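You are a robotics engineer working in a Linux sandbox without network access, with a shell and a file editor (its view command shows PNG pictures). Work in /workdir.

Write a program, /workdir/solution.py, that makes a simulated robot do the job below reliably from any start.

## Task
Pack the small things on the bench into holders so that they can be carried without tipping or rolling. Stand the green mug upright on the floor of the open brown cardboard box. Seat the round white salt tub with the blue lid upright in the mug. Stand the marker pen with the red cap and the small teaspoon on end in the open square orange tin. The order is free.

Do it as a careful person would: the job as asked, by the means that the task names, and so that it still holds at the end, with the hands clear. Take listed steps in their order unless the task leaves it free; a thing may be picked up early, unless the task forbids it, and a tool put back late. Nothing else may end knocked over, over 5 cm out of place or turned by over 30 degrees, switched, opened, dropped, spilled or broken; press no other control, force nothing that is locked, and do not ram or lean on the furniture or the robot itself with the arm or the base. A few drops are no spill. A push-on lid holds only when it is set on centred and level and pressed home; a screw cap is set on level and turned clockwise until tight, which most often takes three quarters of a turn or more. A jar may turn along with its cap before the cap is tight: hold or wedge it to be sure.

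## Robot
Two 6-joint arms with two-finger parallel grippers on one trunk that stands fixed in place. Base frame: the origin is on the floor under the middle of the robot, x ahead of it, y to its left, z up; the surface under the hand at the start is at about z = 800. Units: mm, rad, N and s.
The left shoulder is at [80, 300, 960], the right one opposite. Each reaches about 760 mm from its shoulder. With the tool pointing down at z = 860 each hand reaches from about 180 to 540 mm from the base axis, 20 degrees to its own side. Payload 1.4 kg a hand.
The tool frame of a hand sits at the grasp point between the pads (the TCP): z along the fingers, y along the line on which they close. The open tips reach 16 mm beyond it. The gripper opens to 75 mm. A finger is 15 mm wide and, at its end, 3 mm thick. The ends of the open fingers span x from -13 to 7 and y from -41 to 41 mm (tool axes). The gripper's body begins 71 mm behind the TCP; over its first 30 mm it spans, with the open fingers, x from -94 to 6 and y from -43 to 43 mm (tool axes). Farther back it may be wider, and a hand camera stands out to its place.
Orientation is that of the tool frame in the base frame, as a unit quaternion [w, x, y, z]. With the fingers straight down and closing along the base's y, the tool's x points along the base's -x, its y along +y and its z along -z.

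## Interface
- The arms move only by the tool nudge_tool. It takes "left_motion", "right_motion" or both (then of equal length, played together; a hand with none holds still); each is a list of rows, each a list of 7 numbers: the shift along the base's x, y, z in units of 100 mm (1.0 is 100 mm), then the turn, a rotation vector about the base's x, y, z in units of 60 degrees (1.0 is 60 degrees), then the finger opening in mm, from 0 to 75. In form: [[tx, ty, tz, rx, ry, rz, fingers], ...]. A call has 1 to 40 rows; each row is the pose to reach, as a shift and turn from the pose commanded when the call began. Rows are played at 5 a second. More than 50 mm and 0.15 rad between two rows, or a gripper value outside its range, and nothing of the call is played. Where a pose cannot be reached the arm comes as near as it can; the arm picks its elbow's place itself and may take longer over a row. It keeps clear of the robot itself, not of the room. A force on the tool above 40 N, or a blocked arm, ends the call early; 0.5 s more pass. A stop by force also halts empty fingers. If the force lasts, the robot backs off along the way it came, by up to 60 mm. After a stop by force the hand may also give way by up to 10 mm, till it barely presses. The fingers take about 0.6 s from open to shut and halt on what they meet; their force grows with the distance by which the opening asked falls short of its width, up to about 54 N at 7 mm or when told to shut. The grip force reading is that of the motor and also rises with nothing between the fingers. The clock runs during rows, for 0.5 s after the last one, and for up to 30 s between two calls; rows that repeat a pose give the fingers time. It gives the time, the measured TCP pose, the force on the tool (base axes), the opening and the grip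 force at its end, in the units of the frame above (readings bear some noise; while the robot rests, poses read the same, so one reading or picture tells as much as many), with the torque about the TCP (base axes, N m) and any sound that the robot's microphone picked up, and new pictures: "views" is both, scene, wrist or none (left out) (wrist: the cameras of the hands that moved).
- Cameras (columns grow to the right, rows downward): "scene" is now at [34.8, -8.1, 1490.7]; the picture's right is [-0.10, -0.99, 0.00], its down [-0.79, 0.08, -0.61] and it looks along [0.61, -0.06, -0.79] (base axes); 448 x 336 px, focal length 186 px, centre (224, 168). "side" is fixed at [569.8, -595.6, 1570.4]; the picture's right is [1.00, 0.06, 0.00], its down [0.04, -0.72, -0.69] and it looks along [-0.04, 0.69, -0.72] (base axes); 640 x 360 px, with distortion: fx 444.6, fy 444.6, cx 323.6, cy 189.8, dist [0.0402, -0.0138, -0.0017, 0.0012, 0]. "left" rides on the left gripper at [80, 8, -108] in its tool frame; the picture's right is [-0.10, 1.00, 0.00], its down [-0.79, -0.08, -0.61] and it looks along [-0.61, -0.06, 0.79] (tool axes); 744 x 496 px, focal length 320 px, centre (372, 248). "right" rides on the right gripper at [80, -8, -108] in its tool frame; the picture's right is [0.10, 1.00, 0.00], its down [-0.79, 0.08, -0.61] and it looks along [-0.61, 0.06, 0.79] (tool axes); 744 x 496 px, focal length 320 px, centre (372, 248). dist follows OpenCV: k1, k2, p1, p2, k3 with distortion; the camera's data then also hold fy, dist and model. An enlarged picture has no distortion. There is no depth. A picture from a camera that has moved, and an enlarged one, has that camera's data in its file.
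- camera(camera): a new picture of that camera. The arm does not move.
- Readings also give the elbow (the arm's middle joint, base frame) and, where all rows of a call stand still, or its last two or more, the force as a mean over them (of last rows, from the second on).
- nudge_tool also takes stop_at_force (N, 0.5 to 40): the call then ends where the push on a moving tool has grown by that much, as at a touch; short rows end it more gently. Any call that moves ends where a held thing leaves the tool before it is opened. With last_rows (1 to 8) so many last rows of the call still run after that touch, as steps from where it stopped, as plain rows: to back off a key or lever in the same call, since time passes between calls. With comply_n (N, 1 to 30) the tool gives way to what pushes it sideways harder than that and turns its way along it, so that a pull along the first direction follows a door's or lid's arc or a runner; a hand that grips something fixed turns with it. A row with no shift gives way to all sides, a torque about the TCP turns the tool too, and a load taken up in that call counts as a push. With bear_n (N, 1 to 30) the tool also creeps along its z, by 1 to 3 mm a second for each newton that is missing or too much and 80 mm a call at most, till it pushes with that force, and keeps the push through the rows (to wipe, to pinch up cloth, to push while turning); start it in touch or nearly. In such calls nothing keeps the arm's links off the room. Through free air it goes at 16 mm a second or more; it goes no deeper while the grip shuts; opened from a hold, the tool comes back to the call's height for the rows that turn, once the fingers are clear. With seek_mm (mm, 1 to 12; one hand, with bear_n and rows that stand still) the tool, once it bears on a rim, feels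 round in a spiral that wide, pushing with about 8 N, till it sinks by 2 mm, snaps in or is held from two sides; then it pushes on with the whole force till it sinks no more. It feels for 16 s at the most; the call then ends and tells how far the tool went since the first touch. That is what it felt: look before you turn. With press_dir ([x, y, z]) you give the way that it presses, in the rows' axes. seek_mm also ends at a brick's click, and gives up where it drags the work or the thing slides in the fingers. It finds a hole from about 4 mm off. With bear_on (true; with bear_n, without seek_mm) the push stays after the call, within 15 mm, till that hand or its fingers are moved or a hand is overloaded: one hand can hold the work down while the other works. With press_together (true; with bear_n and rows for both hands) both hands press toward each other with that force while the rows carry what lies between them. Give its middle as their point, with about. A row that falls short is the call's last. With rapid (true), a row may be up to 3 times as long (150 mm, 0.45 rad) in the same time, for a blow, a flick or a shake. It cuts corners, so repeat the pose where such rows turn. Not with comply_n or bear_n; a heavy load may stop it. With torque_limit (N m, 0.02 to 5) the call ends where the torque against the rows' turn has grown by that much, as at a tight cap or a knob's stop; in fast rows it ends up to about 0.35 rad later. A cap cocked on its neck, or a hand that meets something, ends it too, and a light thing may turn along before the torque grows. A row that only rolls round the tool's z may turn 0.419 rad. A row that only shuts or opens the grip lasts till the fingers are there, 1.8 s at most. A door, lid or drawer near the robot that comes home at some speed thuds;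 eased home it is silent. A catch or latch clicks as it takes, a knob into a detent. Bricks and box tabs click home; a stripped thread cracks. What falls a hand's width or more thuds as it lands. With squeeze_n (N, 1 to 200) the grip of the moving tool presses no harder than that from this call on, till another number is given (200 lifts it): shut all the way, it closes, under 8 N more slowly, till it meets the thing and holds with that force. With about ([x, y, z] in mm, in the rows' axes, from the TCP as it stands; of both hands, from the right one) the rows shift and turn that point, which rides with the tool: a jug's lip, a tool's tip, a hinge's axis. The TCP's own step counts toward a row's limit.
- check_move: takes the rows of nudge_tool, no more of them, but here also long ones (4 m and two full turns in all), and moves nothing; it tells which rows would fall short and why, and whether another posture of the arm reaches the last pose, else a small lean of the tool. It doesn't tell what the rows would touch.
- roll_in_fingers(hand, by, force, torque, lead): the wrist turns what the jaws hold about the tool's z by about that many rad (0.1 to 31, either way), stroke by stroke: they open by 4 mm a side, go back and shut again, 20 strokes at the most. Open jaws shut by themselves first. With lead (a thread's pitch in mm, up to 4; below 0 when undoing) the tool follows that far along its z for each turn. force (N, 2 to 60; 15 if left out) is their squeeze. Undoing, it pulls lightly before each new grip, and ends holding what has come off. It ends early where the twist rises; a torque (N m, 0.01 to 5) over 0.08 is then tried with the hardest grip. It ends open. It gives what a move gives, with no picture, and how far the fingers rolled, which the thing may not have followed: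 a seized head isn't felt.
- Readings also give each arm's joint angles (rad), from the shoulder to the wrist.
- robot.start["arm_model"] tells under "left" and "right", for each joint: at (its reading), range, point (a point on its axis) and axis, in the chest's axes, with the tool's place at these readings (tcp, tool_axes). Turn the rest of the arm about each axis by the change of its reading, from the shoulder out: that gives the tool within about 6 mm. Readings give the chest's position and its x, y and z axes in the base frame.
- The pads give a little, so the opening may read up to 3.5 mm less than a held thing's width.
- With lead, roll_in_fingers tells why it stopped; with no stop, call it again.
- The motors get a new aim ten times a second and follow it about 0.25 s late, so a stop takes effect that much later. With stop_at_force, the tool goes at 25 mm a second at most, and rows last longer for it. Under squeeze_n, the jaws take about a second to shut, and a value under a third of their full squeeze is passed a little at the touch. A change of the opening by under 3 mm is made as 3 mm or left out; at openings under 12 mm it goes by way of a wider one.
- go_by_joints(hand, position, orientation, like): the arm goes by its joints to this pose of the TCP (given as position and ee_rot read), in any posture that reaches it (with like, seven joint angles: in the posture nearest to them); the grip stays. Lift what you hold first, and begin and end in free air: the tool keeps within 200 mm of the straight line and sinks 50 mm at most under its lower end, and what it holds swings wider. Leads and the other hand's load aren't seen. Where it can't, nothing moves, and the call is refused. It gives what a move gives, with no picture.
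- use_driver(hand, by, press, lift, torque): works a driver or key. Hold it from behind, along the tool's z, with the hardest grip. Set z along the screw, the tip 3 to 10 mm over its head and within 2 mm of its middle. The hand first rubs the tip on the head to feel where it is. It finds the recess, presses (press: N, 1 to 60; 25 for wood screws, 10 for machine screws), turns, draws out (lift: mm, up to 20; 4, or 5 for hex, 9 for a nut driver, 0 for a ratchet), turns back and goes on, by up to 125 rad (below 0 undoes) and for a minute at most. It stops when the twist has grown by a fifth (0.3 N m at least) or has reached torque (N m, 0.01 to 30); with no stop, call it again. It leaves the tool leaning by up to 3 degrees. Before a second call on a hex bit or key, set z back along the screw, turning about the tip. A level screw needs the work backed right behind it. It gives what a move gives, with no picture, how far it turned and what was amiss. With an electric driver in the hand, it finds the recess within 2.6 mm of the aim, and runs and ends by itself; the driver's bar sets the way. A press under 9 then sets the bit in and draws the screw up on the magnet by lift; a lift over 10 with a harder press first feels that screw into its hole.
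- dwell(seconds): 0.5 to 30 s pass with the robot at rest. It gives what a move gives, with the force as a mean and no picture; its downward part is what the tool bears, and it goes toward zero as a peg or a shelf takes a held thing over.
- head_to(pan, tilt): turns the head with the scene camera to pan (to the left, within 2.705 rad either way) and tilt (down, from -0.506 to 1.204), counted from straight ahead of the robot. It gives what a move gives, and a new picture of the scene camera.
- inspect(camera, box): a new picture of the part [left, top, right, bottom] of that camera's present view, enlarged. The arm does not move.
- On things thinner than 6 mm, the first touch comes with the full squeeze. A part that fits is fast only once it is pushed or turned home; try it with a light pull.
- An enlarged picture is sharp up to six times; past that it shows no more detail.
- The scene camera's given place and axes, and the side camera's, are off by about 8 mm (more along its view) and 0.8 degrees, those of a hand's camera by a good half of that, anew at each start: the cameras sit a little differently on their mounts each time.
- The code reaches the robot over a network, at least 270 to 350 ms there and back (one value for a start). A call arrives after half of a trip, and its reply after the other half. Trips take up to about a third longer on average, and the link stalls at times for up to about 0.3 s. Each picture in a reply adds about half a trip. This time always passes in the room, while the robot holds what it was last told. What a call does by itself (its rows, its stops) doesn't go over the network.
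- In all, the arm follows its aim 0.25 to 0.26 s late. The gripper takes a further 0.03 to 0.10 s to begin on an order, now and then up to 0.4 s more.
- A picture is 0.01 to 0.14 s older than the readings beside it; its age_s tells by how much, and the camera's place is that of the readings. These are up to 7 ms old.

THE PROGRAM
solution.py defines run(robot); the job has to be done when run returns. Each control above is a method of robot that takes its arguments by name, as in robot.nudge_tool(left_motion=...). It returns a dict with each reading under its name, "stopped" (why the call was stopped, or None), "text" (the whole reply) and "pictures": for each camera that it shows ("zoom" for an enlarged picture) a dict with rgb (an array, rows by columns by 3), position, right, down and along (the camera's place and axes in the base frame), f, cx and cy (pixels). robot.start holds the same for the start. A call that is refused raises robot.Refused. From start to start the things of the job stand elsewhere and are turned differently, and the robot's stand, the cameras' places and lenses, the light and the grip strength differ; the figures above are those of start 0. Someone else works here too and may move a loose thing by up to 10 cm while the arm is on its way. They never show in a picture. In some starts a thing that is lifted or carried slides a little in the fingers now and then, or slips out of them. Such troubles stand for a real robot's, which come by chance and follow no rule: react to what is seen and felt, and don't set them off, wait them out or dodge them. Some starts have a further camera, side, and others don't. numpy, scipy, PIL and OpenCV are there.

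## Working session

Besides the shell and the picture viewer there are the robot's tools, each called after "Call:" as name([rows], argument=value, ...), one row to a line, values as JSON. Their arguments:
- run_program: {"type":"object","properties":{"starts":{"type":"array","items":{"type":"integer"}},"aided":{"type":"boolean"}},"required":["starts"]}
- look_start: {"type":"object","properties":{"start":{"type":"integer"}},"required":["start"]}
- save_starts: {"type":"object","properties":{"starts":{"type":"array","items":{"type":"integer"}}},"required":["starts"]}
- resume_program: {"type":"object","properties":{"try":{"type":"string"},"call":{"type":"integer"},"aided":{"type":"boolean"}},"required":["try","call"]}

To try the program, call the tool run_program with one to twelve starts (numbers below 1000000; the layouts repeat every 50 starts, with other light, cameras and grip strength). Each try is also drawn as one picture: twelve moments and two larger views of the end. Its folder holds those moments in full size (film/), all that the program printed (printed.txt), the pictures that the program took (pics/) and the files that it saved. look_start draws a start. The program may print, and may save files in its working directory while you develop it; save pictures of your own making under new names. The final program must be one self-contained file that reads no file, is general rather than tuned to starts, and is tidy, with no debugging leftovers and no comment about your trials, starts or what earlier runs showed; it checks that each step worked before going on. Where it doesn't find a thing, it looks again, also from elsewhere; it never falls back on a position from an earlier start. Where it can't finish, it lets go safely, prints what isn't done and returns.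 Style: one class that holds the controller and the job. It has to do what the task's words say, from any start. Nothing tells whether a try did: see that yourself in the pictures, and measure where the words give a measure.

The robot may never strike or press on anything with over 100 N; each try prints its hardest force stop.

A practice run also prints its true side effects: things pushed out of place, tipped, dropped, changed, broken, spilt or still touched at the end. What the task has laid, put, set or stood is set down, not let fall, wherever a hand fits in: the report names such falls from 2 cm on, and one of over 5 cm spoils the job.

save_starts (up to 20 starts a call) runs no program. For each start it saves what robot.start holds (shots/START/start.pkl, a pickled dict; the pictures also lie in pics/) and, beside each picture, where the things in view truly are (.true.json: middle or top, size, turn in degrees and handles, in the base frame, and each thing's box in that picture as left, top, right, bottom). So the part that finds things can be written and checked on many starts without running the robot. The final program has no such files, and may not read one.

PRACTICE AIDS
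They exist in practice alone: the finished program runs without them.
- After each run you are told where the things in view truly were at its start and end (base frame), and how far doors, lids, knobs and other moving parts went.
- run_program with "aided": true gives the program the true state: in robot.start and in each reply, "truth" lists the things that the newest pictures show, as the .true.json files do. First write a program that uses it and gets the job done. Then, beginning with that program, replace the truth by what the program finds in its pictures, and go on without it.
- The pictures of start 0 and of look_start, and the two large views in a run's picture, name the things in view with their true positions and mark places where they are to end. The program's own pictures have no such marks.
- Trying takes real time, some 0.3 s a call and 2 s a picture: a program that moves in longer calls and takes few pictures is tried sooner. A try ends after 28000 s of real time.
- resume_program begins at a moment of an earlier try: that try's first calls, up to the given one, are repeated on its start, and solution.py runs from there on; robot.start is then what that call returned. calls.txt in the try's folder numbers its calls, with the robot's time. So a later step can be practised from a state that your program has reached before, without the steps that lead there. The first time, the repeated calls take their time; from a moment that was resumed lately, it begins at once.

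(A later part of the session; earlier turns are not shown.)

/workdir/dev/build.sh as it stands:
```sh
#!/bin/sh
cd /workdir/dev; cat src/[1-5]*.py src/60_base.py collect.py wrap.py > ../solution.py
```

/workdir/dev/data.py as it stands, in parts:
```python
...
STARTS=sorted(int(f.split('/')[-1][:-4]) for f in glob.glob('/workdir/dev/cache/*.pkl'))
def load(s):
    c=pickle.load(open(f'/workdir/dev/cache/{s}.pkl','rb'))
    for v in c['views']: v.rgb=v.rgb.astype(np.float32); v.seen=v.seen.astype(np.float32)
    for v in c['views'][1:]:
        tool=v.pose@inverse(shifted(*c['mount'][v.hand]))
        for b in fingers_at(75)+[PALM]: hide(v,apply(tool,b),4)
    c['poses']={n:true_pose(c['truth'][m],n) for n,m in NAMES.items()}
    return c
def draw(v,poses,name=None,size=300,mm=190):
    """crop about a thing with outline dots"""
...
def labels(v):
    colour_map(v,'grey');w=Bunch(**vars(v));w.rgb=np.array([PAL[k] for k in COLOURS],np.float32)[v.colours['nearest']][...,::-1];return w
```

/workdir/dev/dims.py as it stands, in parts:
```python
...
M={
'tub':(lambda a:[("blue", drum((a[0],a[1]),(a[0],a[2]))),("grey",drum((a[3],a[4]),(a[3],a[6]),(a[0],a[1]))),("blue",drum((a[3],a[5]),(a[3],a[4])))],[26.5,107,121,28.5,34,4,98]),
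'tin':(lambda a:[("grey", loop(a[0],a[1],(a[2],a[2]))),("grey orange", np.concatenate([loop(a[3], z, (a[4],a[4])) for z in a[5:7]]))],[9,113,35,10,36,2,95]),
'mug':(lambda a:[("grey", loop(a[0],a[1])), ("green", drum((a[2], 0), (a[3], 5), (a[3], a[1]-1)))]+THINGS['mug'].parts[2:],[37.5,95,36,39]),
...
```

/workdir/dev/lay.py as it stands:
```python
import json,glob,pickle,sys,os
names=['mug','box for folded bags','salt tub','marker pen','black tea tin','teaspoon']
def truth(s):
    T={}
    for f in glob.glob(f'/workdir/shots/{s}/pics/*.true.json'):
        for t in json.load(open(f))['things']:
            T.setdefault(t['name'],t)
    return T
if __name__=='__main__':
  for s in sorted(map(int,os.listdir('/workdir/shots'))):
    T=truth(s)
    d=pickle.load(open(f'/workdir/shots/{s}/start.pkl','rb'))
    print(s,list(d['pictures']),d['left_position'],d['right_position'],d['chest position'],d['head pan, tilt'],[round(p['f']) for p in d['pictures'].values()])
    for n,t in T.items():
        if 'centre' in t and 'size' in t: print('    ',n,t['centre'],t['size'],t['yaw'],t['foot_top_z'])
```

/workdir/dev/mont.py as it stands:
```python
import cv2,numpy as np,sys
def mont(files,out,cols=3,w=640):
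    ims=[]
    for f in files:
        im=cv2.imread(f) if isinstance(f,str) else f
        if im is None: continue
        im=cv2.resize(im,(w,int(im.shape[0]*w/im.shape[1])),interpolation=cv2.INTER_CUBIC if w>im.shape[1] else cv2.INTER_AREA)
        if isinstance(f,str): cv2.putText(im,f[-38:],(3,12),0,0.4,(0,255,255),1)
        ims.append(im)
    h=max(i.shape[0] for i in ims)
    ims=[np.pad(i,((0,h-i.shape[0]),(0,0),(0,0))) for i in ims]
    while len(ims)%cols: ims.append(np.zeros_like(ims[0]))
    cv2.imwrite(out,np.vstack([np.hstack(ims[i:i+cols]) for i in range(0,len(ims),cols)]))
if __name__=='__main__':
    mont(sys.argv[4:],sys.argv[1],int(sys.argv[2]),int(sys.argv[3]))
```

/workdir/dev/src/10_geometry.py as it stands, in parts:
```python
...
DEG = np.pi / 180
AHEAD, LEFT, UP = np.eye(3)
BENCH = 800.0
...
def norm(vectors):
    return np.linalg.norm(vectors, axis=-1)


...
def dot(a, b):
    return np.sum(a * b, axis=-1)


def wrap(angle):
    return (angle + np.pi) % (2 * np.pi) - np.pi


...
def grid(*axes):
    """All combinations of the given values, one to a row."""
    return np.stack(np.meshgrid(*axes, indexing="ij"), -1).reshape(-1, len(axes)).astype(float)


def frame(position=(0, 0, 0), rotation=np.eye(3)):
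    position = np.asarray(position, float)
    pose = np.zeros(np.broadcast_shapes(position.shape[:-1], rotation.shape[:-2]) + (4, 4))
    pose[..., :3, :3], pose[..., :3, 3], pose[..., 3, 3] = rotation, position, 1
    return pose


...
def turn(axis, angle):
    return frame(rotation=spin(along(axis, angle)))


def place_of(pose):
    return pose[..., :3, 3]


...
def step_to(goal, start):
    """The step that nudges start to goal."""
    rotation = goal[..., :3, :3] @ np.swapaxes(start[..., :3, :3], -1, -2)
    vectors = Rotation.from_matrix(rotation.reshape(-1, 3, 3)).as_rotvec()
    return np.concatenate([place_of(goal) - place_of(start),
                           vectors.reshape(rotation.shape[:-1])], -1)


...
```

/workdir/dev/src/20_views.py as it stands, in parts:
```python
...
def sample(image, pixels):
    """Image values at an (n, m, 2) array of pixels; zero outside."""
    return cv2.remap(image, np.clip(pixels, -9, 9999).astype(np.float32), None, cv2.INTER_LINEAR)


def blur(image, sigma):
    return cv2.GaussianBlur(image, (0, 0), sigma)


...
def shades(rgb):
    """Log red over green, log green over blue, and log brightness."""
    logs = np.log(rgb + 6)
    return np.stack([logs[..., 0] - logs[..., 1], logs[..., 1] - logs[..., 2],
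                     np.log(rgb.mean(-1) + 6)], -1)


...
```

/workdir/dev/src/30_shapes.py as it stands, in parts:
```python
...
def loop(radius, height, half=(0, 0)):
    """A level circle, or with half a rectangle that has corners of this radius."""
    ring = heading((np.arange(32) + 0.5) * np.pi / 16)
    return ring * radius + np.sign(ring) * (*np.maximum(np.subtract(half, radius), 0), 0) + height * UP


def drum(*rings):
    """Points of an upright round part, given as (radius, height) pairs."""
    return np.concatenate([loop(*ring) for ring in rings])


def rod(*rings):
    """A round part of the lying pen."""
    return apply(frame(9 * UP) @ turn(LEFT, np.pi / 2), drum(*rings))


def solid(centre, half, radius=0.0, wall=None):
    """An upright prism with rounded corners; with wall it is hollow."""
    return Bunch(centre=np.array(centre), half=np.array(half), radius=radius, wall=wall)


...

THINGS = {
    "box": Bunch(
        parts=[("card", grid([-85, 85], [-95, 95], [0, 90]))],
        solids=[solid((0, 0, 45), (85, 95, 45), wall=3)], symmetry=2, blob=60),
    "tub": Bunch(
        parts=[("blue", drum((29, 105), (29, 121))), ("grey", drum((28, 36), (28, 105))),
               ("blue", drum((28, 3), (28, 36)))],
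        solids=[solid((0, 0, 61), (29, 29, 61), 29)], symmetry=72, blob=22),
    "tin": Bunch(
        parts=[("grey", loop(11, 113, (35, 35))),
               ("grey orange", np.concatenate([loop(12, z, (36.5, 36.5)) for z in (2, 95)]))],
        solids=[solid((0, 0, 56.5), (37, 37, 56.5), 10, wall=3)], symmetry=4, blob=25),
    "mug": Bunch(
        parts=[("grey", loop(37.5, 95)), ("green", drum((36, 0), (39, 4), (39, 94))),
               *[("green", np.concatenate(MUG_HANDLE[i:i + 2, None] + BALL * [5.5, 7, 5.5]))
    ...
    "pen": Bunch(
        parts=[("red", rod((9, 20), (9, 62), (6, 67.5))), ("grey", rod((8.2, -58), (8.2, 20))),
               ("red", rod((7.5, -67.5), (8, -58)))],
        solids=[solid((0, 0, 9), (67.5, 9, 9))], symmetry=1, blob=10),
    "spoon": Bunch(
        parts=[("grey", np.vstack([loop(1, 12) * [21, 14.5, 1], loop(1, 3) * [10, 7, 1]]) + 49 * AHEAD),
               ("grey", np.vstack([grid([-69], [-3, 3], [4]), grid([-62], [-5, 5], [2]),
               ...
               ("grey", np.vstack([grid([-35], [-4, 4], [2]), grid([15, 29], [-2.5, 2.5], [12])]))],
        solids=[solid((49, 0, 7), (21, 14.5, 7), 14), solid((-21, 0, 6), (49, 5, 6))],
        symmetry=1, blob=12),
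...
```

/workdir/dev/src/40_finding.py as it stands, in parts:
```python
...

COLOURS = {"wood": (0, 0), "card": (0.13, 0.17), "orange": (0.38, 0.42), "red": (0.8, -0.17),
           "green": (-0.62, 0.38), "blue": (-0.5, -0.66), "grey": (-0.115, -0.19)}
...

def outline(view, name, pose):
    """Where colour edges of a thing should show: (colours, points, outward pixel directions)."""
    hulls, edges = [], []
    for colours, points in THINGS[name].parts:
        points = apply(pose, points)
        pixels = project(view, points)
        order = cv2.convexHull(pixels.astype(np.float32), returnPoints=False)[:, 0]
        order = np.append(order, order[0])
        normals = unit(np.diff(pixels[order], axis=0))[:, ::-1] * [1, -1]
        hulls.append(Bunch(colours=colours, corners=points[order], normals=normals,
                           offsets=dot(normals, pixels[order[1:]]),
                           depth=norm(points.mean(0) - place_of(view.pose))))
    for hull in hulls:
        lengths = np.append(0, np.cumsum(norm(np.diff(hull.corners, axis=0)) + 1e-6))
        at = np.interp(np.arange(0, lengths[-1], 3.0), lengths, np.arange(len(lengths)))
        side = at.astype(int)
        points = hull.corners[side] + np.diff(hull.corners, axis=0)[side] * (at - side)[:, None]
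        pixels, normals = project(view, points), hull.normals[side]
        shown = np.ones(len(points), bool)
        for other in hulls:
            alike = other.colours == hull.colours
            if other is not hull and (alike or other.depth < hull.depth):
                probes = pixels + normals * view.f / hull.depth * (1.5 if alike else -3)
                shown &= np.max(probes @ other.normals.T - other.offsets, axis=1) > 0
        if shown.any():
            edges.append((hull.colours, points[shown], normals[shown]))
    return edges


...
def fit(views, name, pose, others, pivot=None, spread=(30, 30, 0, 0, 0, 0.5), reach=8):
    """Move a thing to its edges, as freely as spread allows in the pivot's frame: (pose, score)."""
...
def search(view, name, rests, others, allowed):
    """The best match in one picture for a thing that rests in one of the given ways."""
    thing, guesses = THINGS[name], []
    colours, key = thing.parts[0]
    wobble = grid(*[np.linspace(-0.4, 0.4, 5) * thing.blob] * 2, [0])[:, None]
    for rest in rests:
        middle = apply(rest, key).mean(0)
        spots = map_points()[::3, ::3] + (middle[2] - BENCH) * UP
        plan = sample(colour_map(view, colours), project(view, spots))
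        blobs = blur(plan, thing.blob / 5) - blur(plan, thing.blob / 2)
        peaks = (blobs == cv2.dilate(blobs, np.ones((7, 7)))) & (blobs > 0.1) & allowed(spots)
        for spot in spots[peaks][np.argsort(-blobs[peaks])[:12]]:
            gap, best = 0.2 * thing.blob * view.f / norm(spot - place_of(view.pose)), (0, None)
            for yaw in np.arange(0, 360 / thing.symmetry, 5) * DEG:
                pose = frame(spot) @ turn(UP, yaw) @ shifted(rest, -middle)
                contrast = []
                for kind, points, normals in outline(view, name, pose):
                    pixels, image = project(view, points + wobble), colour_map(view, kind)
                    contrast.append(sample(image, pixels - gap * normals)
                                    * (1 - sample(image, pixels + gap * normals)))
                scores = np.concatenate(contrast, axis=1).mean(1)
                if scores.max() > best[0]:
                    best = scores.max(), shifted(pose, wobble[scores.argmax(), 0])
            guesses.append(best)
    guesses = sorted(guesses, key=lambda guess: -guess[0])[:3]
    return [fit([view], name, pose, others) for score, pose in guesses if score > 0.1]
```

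View /tmp/c.png

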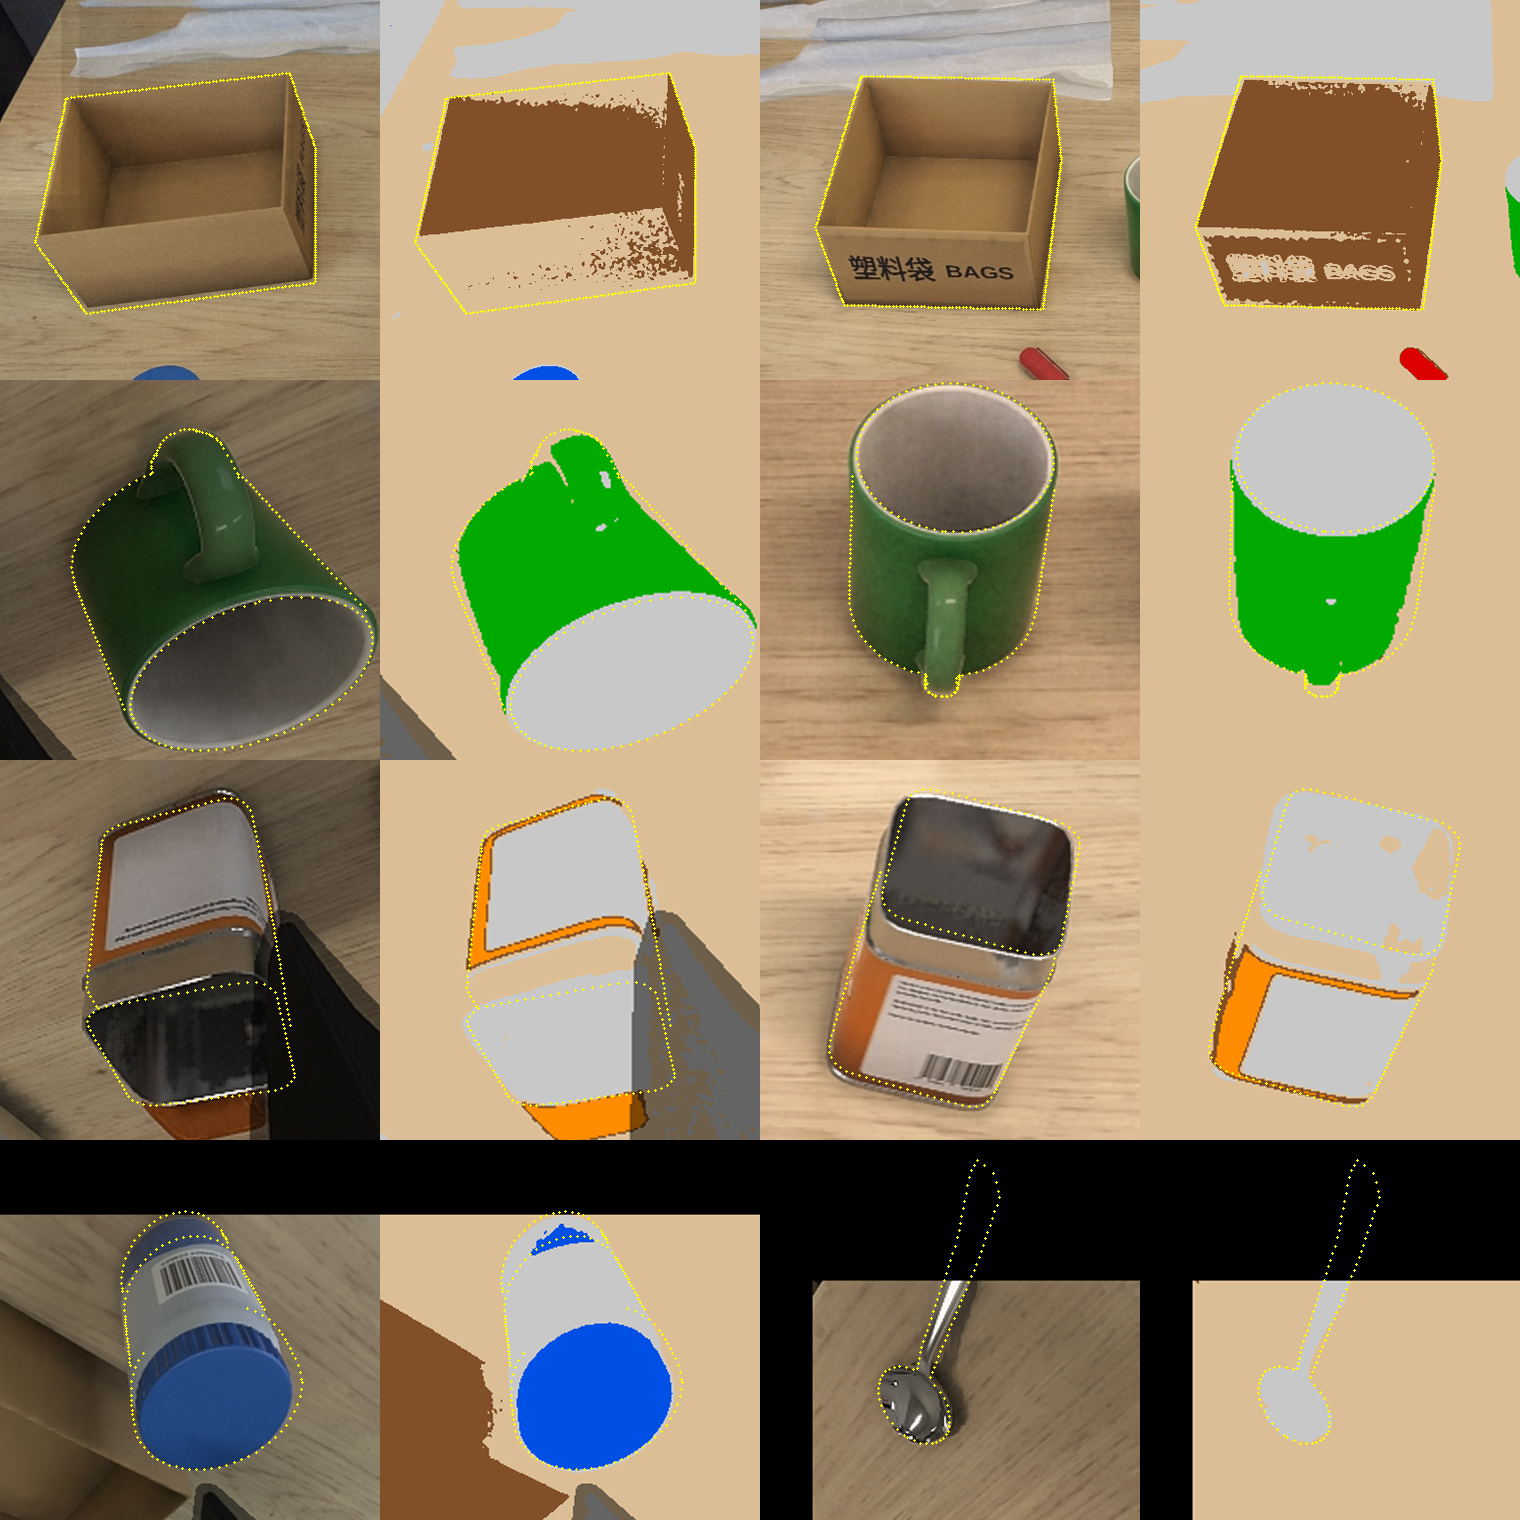

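```bash
cd /workdir/dev; python3 - <<'E'
p='src/40_finding.py';s=open(p).read()
a=s.index('COLOURS =');b=s.index('def outline')
s=s[:a]+'''COLOURS = {"wood": (0, 0), "card": (0.075, 0.095), "orange": (0.38, 0.42), "red": (0.62, -0.17),
           "green": (-0.24, 0.13), "blue": (-0.36, -0.56), "grey": (-0.115, -0.19)}


def colour_map(view, colours):
    """How dark a picture is, or where it has one of the named colours, judged against the wood."""
    if view.colours is None:
        tone = shades(blur(view.rgb, 0.9)) - view.wood
        known = np.array(list(COLOURS.values()), np.float32)
        nearest = np.argmax(tone[..., :2] @ known.T - dot(known, known) / 2, -1)
        view.colours = {"nearest": nearest.astype(np.uint8), "dark": np.clip(0.4 - tone[..., 2], 0, 2)}
    if colours not in view.colours:
        wanted = np.isin(list(COLOURS), colours.split()).astype(np.float32)
        view.colours[colours] = blur(wanted[view.colours["nearest"]], 0.8)
    return view.colours[colours]


'''+s[b:]
s=s.replace('''                    contrast.append(sample(image, pixels - gap * normals)
                                    * (1 - sample(image, pixels + gap * normals)))
                scores = np.concatenate(contrast, axis=1).mean(1)''','''                    contrast.append(sample(image, pixels - gap * normals)
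                                    - sample(image, pixels + gap * normals))
                scores = np.clip(np.concatenate(contrast, axis=1), 0, 1).mean(1)''')
s=s.replace('''    return [fit([view], name, pose, others) for score, pose in guesses if score > 0.1]''','''    return [fit([view], name, pose, others, reach=max(8, 0.2 * thing.blob))
            for score, pose in guesses if score > 0.1]''')
open(p,'w').write(s)
p='src/30_shapes.py';s=open(p).read()
s=s.replace('("grey", loop(11, 113, (35, 35)))','("dark", loop(11, 113, (35, 35)))').replace('blob=60','blob=85').replace('"grey orange"','"grey orange card"')
s=s.replace('''parts=[("blue", drum((29, 105), (29, 121))), ("grey", drum((28, 36), (28, 105))),
               ("blue", drum((28, 3), (28, 36)))],''','''parts=[("blue", drum((27, 106), (27, 121))), ("grey blue", drum((28, 2), (29, 6), (29, 97), (27, 106)))],''')
open(p,'w').write(s)
p='dims.py';s=open(p).read()
a=s.index("'tub':(l");b=s.index("'tin':(l")
s=s[:a]+''''tub':(lambda a:[("blue", drum((a[0],a[1]),(a[0],a[2]))),("grey blue",drum((a[3],a[4]),(a[3],a[5]),(a[0],a[1])))],[26.9,106.6,121,29,3,97]),\n'''+s[b:]
s=s.replace('[("grey", loop(a[0],a[1],(a[2]','[("dark", loop(a[0],a[1],(a[2]').replace('"grey orange"','"grey orange card"')
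open(p,'w').write(s)
E
./build.sh; python3 dims.py tub tin mug box | cut -c1-150
```

```text
tub [ 27.06 106.14 120.86  29.37   3.55  95.99] mad 0.25 ['1.00/4', '0.99/4', '0.98/5', '1.00/4', '1.00/3', '0.95/2', '1.00/3', '0.95/3']
tub [ 27.05 106.17 120.88  29.38   3.58  95.94] mad 0.08 ['0.99/4', '0.99/4', '0.98/5', '1.00/4', '1.00/3', '0.96/2', '0.99/3', '0.94/3']
tin [ 13.71 112.67  35.27  10.1   35.99   1.97  91.62] mad 0.47 ['0.89/4', '0.79/4', '0.83/6', '0.87/6', '0.85/5', '0.86/5', '0.84/6', '0.84/4']
tin [ 14.18 112.65  35.29   9.86  35.92   1.78  91.09] mad 0.49 ['0.89/4', '0.80/4', '0.84/6', '0.87/6', '0.85/5', '0.86/5', '0.85/7', '0.84/4']
mug [38.2  95.7  35.87 38.34] mad 0.28 ['0.94/1', '0.95/3', '1.00/1', '1.00/1', '0.97/6', '0.94/1', '0.94/2', '0.95/1']
mug [38.26 95.71 35.84 38.26] mad 0.29 ['0.92/1', '0.95/3', '1.00/1', '0.99/1', '0.96/6', '0.94/1', '0.93/2', '0.95/1']
box [84.69 94.53 88.7 ] mad 0.34 ['0.99/1', '0.99/3', '0.80/1', '0.82/2', '0.96/5', '0.97/1', '0.77/1', '0.98/4']
box [84.69 94.51 88.6 ] mad 0.44 ['1.00/1', '0.99/3', '0.99/1', '0.97/2', '0.98/5', '0.98/1', '0.83/1', '0.98/4']
```

```bash
cd /workdir/dev; python3 - <<'E'
p='src/30_shapes.py';s=open(p).read()
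s=s.replace('drum((28, 2), (29, 6), (29, 97), (27, 106))','drum((29.3, 3.5), (29.3, 96), (27, 106))')
s=s.replace('loop(11, 113, (35, 35))','loop(14, 113, (35.3, 35.3))').replace('loop(12, z, (36.5, 36.5)) for z in (2, 95)','loop(10, z, (36, 36)) for z in (2, 91)')
s=s.replace('("grey", loop(37.5, 95)), ("green", drum((36, 0), (39, 4), (39, 94)))','("grey", loop(38.2, 95.4)), ("green", drum((36, 0), (38.4, 5), (38.4, 94)))')
s=s.replace('[-95, 95], [0, 90]','[-95, 95], [0, 89]')
s=s.replace('''rod((9, 20), (9, 62), (6, 67.5))), ("grey", rod((8.2, -58), (8.2, 20))),
               ("red", rod((7.5, -67.5), (8, -58)))]''','''rod((8.9, 21), (8.9, 62), (7, 67.5))), ("grey", rod((8.6, -58), (8.6, 21))),
               ("red", rod((7.5, -66.5), (8.4, -58)))]''')
a=s.index('        parts=[("grey", np.vstack([loop(1, 12)');b=s.index('        solids=[solid((49')
s=s[:a]+'''        parts=[("grey", drum((21, 10.5), (10, 3)) * [1, 0.66, 1] + 49 * AHEAD),
               *[("grey", np.concatenate(SPOON_EDGE[i:i + 3, None] * grid([1], [-1, 1], [1])))
                 for i in (0, 2)]],
'''+s[b:]
s=s.replace('''
THINGS = {''','''SPOON_EDGE = np.array([[-70, 2.5, 2], [-63, 4.4, 2], [-35, 4, 3], [10, 2.2, 12], [29, 2.2, 13]])

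THINGS = {''')
open(p,'w').write(s)
E
./build.sh; cat > findtest.py <<'E'
import sys,time;sys.path.insert(0,'/workdir/dev')
from data import *
allowed=lambda p:(p[...,0]<880)&(abs(p[...,1])<560)
ims=[];F={}
for s in STARTS:
    c=load(s);v=c['views'][0];P={};line=f'{s:2d}'
    t=time.time()
    for n in THINGS:
        r=sorted(search(v,n,[frame(BENCH*UP)],P,allowed),key=lambda x:-x[1])
        if not r: line+=f' | {n} none';continue
        P[n]=r[0][0];d=step_to(P[n],c['poses'][n])
        sy=THINGS[n].symmetry
        line+=f' | {n} {d[0]:.0f},{d[1]:.0f},{wrap(d[5]*sy)/sy/DEG:.0f} '+'/'.join(f'{x[1]*100:.0f}' for x in r)
    print(line,f'{time.time()-t:.1f}s');F[s]=P
pickle.dump(F,open('/tmp/F.pkl','wb'))
E
python3 findtest.py
cat > /tmp/a.py <<'E'
import sys;sys.path.insert(0,'/workdir/dev')
from lay import *
import numpy as np,collections
D=collections.defaultdict(list);S={}
for s in range(40):
    T=truth(s)
    for n,t in T.items():
        if n in names or 'centre' not in t or 'size' not in t: continue
        S.setdefault(n,[]).append(t['centre'][:2]+t['size'])
        for m in names:
            if m in T: D[n].append((round(np.linalg.norm(np.subtract(t['centre'],T[m]['centre'])[:2])),m[-5:],s))
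for n,d in D.items(): a=np.array(S[n]);print(n,len(a),a[:,:2].min(0),a[:,:2].max(0),a[0,2:],sorted(d)[:4])
E
python3 /tmp/a.py
```

```text
 0 | box -3,-2,-0 100 | tub -5,-1,1 100/31/23 | tin -5,-3,-1 92/28/15 | mug -3,-3,0 92/17/14 | pen 3,-23,179 46/44/43 | spoon -3,-3,0 96/42/42 4.7s
 1 | box 3,-5,1 93/40 | tub 3,-4,-1 100/35/18 | tin 4,-3,-1 87/22/15 | mug 3,-3,-0 98/14/13 | pen 5,-4,-1 100/100/51 | spoon 5,-6,1 94/50/33 4.6s
 2 | box -2,-6,0 93 | tub -2,-5,-1 100/26/20 | tin -2,-4,-0 86/25/17 | mug -1,-6,-0 100/16/14 | pen -4,-5,-1 100/100/44 | spoon -5,-4,-0 93/45/35 5.0s
 3 | box -9,7,1 87 | tub -7,5,-1 100/30/26 | tin -2,8,0 90/25/23 | mug -5,11,-32 94/18/2 | pen -4,7,1 100/100/42 | spoon -2,8,1 98/48/43 4.9s
 6 | box 2,8,1 85 | tub 2,8,-1 100/44/35 | tin 3,10,0 93/51/35 | mug 2,10,0 99/17/12 | pen 3,8,-1 100/100/51 | spoon 4,12,0 97/64/52 4.7s
 7 | box -5,2,-0 98 | tub -5,1,0 100/43/25 | tin -4,1,1 86/22/17 | mug -4,2,1 94/32/13 | pen -7,2,-0 100/100/45 | spoon -4,3,1 97/64/53 4.6s
10 | box 3,3,1 80 | tub 4,4,-2 98/33/23 | tin 3,5,-1 90/24/12 | mug 3,6,-1 94/16/3 | pen 6,6,-0 100/100/52 | spoon 1,8,0 96/47/44 4.7s
12 | box 7,2,-1 99 | tub 5,2,1 100/28/19 | tin 6,-0,0 88/14/13 | mug 8,2,1 96/18/0 | pen 6,2,-0 98/98/42 | spoon 3,0,0 96/43/33 4.8s
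14 | box 5,-11,-0 77 | tub 6,-8,0 100/40/25 | tin 4,-5,-1 82/29/16 | mug 1,-9,0 96/20/0 | pen 7,-7,-1 96/96/44 | spoon 4,-2,-1 99/36/14 5.0s
21 | box -2,-3,-83 42 | tub -5,-2,1 100/29/23 | tin -7,-6,0 85/32/18 | mug -6,-6,1 92/25/15 | pen -9,-2,-1 100/100/45 | spoon -7,-6,-0 95/47/45 4.9s
31 | box 0,-16,-2 73 | tub 2,-11,-1 100/29/20 | tin -6,-9,-1 88/23/15 | mug -5,-15,-157 100/19/16 | pen -2,-13,-2 100/100/50 | spoon -1,-6,-1 94/48/48 4.8s
33 | box -5,1,-0 99 | tub -6,1,1 99/37/35 | tin -5,-0,0 85/28/24 | mug -4,-1,1 95/23/0 | pen -7,-1,0 98/98/44 | spoon -5,1,0 99/41/40 4.7s
rubber stamp 40 [ 530. -690.] [ 680. -490.] [62. 32. 78.] [(254, 'spoon', 10), (256, 'spoon', 16), (257, 'spoon', 11), (264, 'spoon', 23)]
flour scoop 39 [ 660. -545.] [ 810. -345.] [219.  75.  41.] [(234, 'mug', 26), (241, 'spoon', 0), (241, 'spoon', 11), (271, 'a tin', 20)]
ink pad 25 [ 540. -670.] [ 690. -620.] [110. 144.  16.] [(370, 'spoon', 10), (376, 'spoon', 23), (378, 'spoon', 16), (384, 'spoon', 11)]
lid 38 [ 680. -380.] [ 830. -180.] [82. 82. 18.] [(114, 'mug', 38), (118, 'mug', 26), (145, 'mug', 37), (156, 'mug', 23)]
cereal bowl 6 [ 730. -560.] [ 780. -510.] [150. 148.  68.] [(433, 'spoon', 23), (465, 'spoon', 27), (470, 'a tin', 17), (489, 'spoon', 22)]
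```

```bash
cd /workdir/dev; cat > /tmp/a.py <<'E'
import sys,time;sys.path.insert(0,'/workdir/dev')
from data import *
F=pickle.load(open('/tmp/F.pkl','rb'))
ims=[]
for s in (21,31,14,10):
    c=load(s);v=c['views'][0]
    ims+=[draw(v,F[s],'box',300,360),draw(labels(v),F[s],'box',300,360)]
mont(ims,'/tmp/c.png',4,300)
E
python3 /tmp/a.py
```

```text
(no output)
```

View /tmp/c.png

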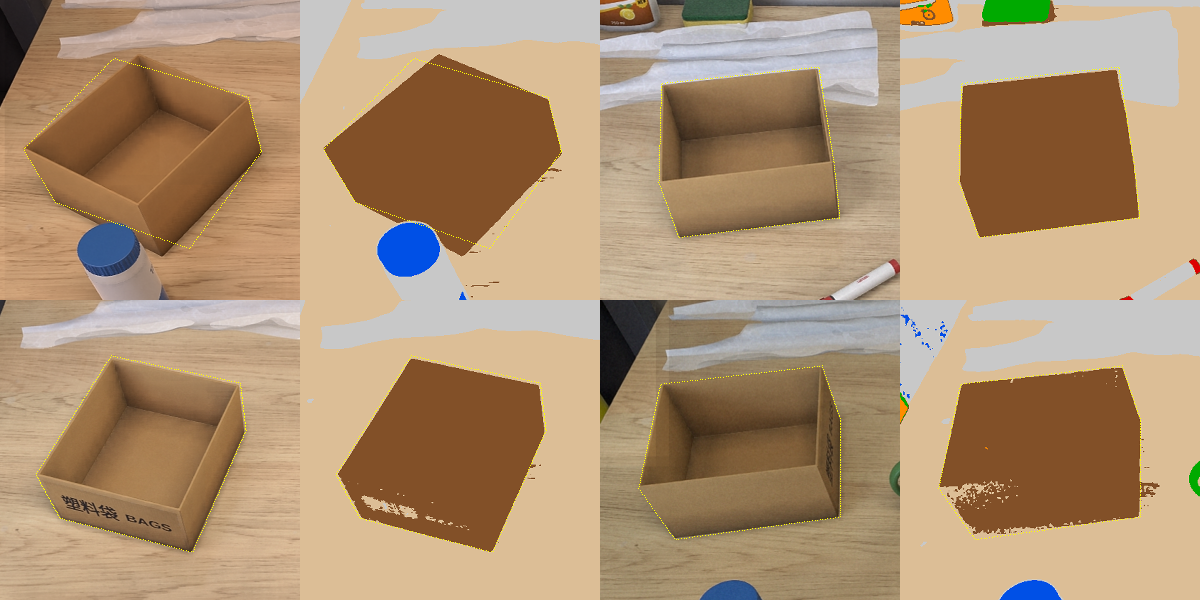

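```bash
cd /workdir/dev; cat > /tmp/a.py <<'E'
import sys,time;sys.path.insert(0,'/workdir/dev')
from data import *
F=pickle.load(open('/tmp/F.pkl','rb'))
for s in STARTS:
    c=load(s);v=c['views'][0]
    ns=['mug','spoon','tub','tin']
    a=np.array([place_of(c['poses'][n])[:2] for n in ns]);b=np.array([place_of(F[s][n])[:2] for n in ns])
    za=(a-a.mean(0))@[1,1j];zb=(b-b.mean(0))@[1,1j];k=np.vdot(za,zb)/np.vdot(za,za)
    o=[]
    for n in('box','tub','mug','pen'):
        p=F[s][n]@(turn(UP,np.pi/2+.1) if (s,n)==(21,'box') else np.eye(4))
        p,q=fit([v],n,p,{m:x for m,x in F[s].items() if m!=n},spread=(30,30,30,0,0,.5),reach=12);o.append(f'{n} {(p[2,3]-800):.1f} ({q:.2f})')
    print(s,f'scale {100*(abs(k)-1):.2f}% = {690*(abs(k)-1):.1f} mm',abs(zb-k*za).round(1),o)
E
python3 /tmp/a.py
```

```text
0 scale 0.62% = 4.3 mm [0.2 0.3 0.3 0.6] ['box 1.9 (1.00)', 'tub 4.2 (1.00)', 'mug 6.6 (0.94)', 'pen 2.9 (0.46)']
1 scale -0.00% = -0.0 mm [0.5 1.3 0.6 1.1] ['box -2.5 (0.99)', 'tub -1.0 (1.00)', 'mug 0.6 (0.98)', 'pen 2.5 (1.00)']
2 scale 0.03% = 0.2 mm [0.9 0.9 1.2 0.7] ['box -7.4 (1.00)', 'tub 0.8 (1.00)', 'mug 1.7 (1.00)', 'pen 5.6 (1.00)']
3 scale -0.43% = -3.0 mm [0.2 0.6 0.4 0.8] ['box -4.9 (0.97)', 'tub 0.5 (1.00)', 'mug 1.6 (0.94)', 'pen 2.0 (1.00)']
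6 scale -0.62% = -4.2 mm [0.1 0.5 0.4 0.7] ['box -4.3 (0.98)', 'tub -0.9 (1.00)', 'mug -1.5 (0.99)', 'pen 0.3 (1.00)']
7 scale 0.05% = 0.4 mm [0.6 1.3 0.8 0.4] ['box -3.4 (0.98)', 'tub 1.1 (1.00)', 'mug 2.4 (0.95)', 'pen 7.3 (1.00)']
10 scale -0.59% = -4.0 mm [1.4 0.7 0.7 0.6] ['box -6.9 (0.85)', 'tub 0.7 (0.98)', 'mug 2.6 (0.94)', 'pen 1.7 (1.00)']
12 scale 0.83% = 5.7 mm [0.9 1.  0.9 0.5] ['box 0.1 (0.99)', 'tub 4.5 (1.00)', 'mug 7.0 (0.98)', 'pen 4.7 (0.99)']
14 scale -1.33% = -9.2 mm [1.2 1.5 0.8 0.5] ['box -10.8 (0.99)', 'tub -7.0 (1.00)', 'mug -2.7 (0.96)', 'pen -4.4 (0.97)']
21 scale 0.61% = 4.2 mm [1.4 0.8 0.8 0.5] ['box 1.0 (0.99)', 'tub 6.9 (1.00)', 'mug 8.6 (0.94)', 'pen 10.6 (1.00)']
31 scale -1.00% = -6.9 mm [1.1 1.8 1.  1.3] ['box -9.7 (0.99)', 'tub -5.8 (1.00)', 'mug -3.5 (1.00)', 'pen -4.0 (1.00)']
33 scale 0.17% = 1.2 mm [0.9 0.7 0.8 0.2] ['box 0.3 (0.99)', 'tub 0.1 (0.99)', 'mug 2.5 (0.96)', 'pen 4.0 (0.97)']
```

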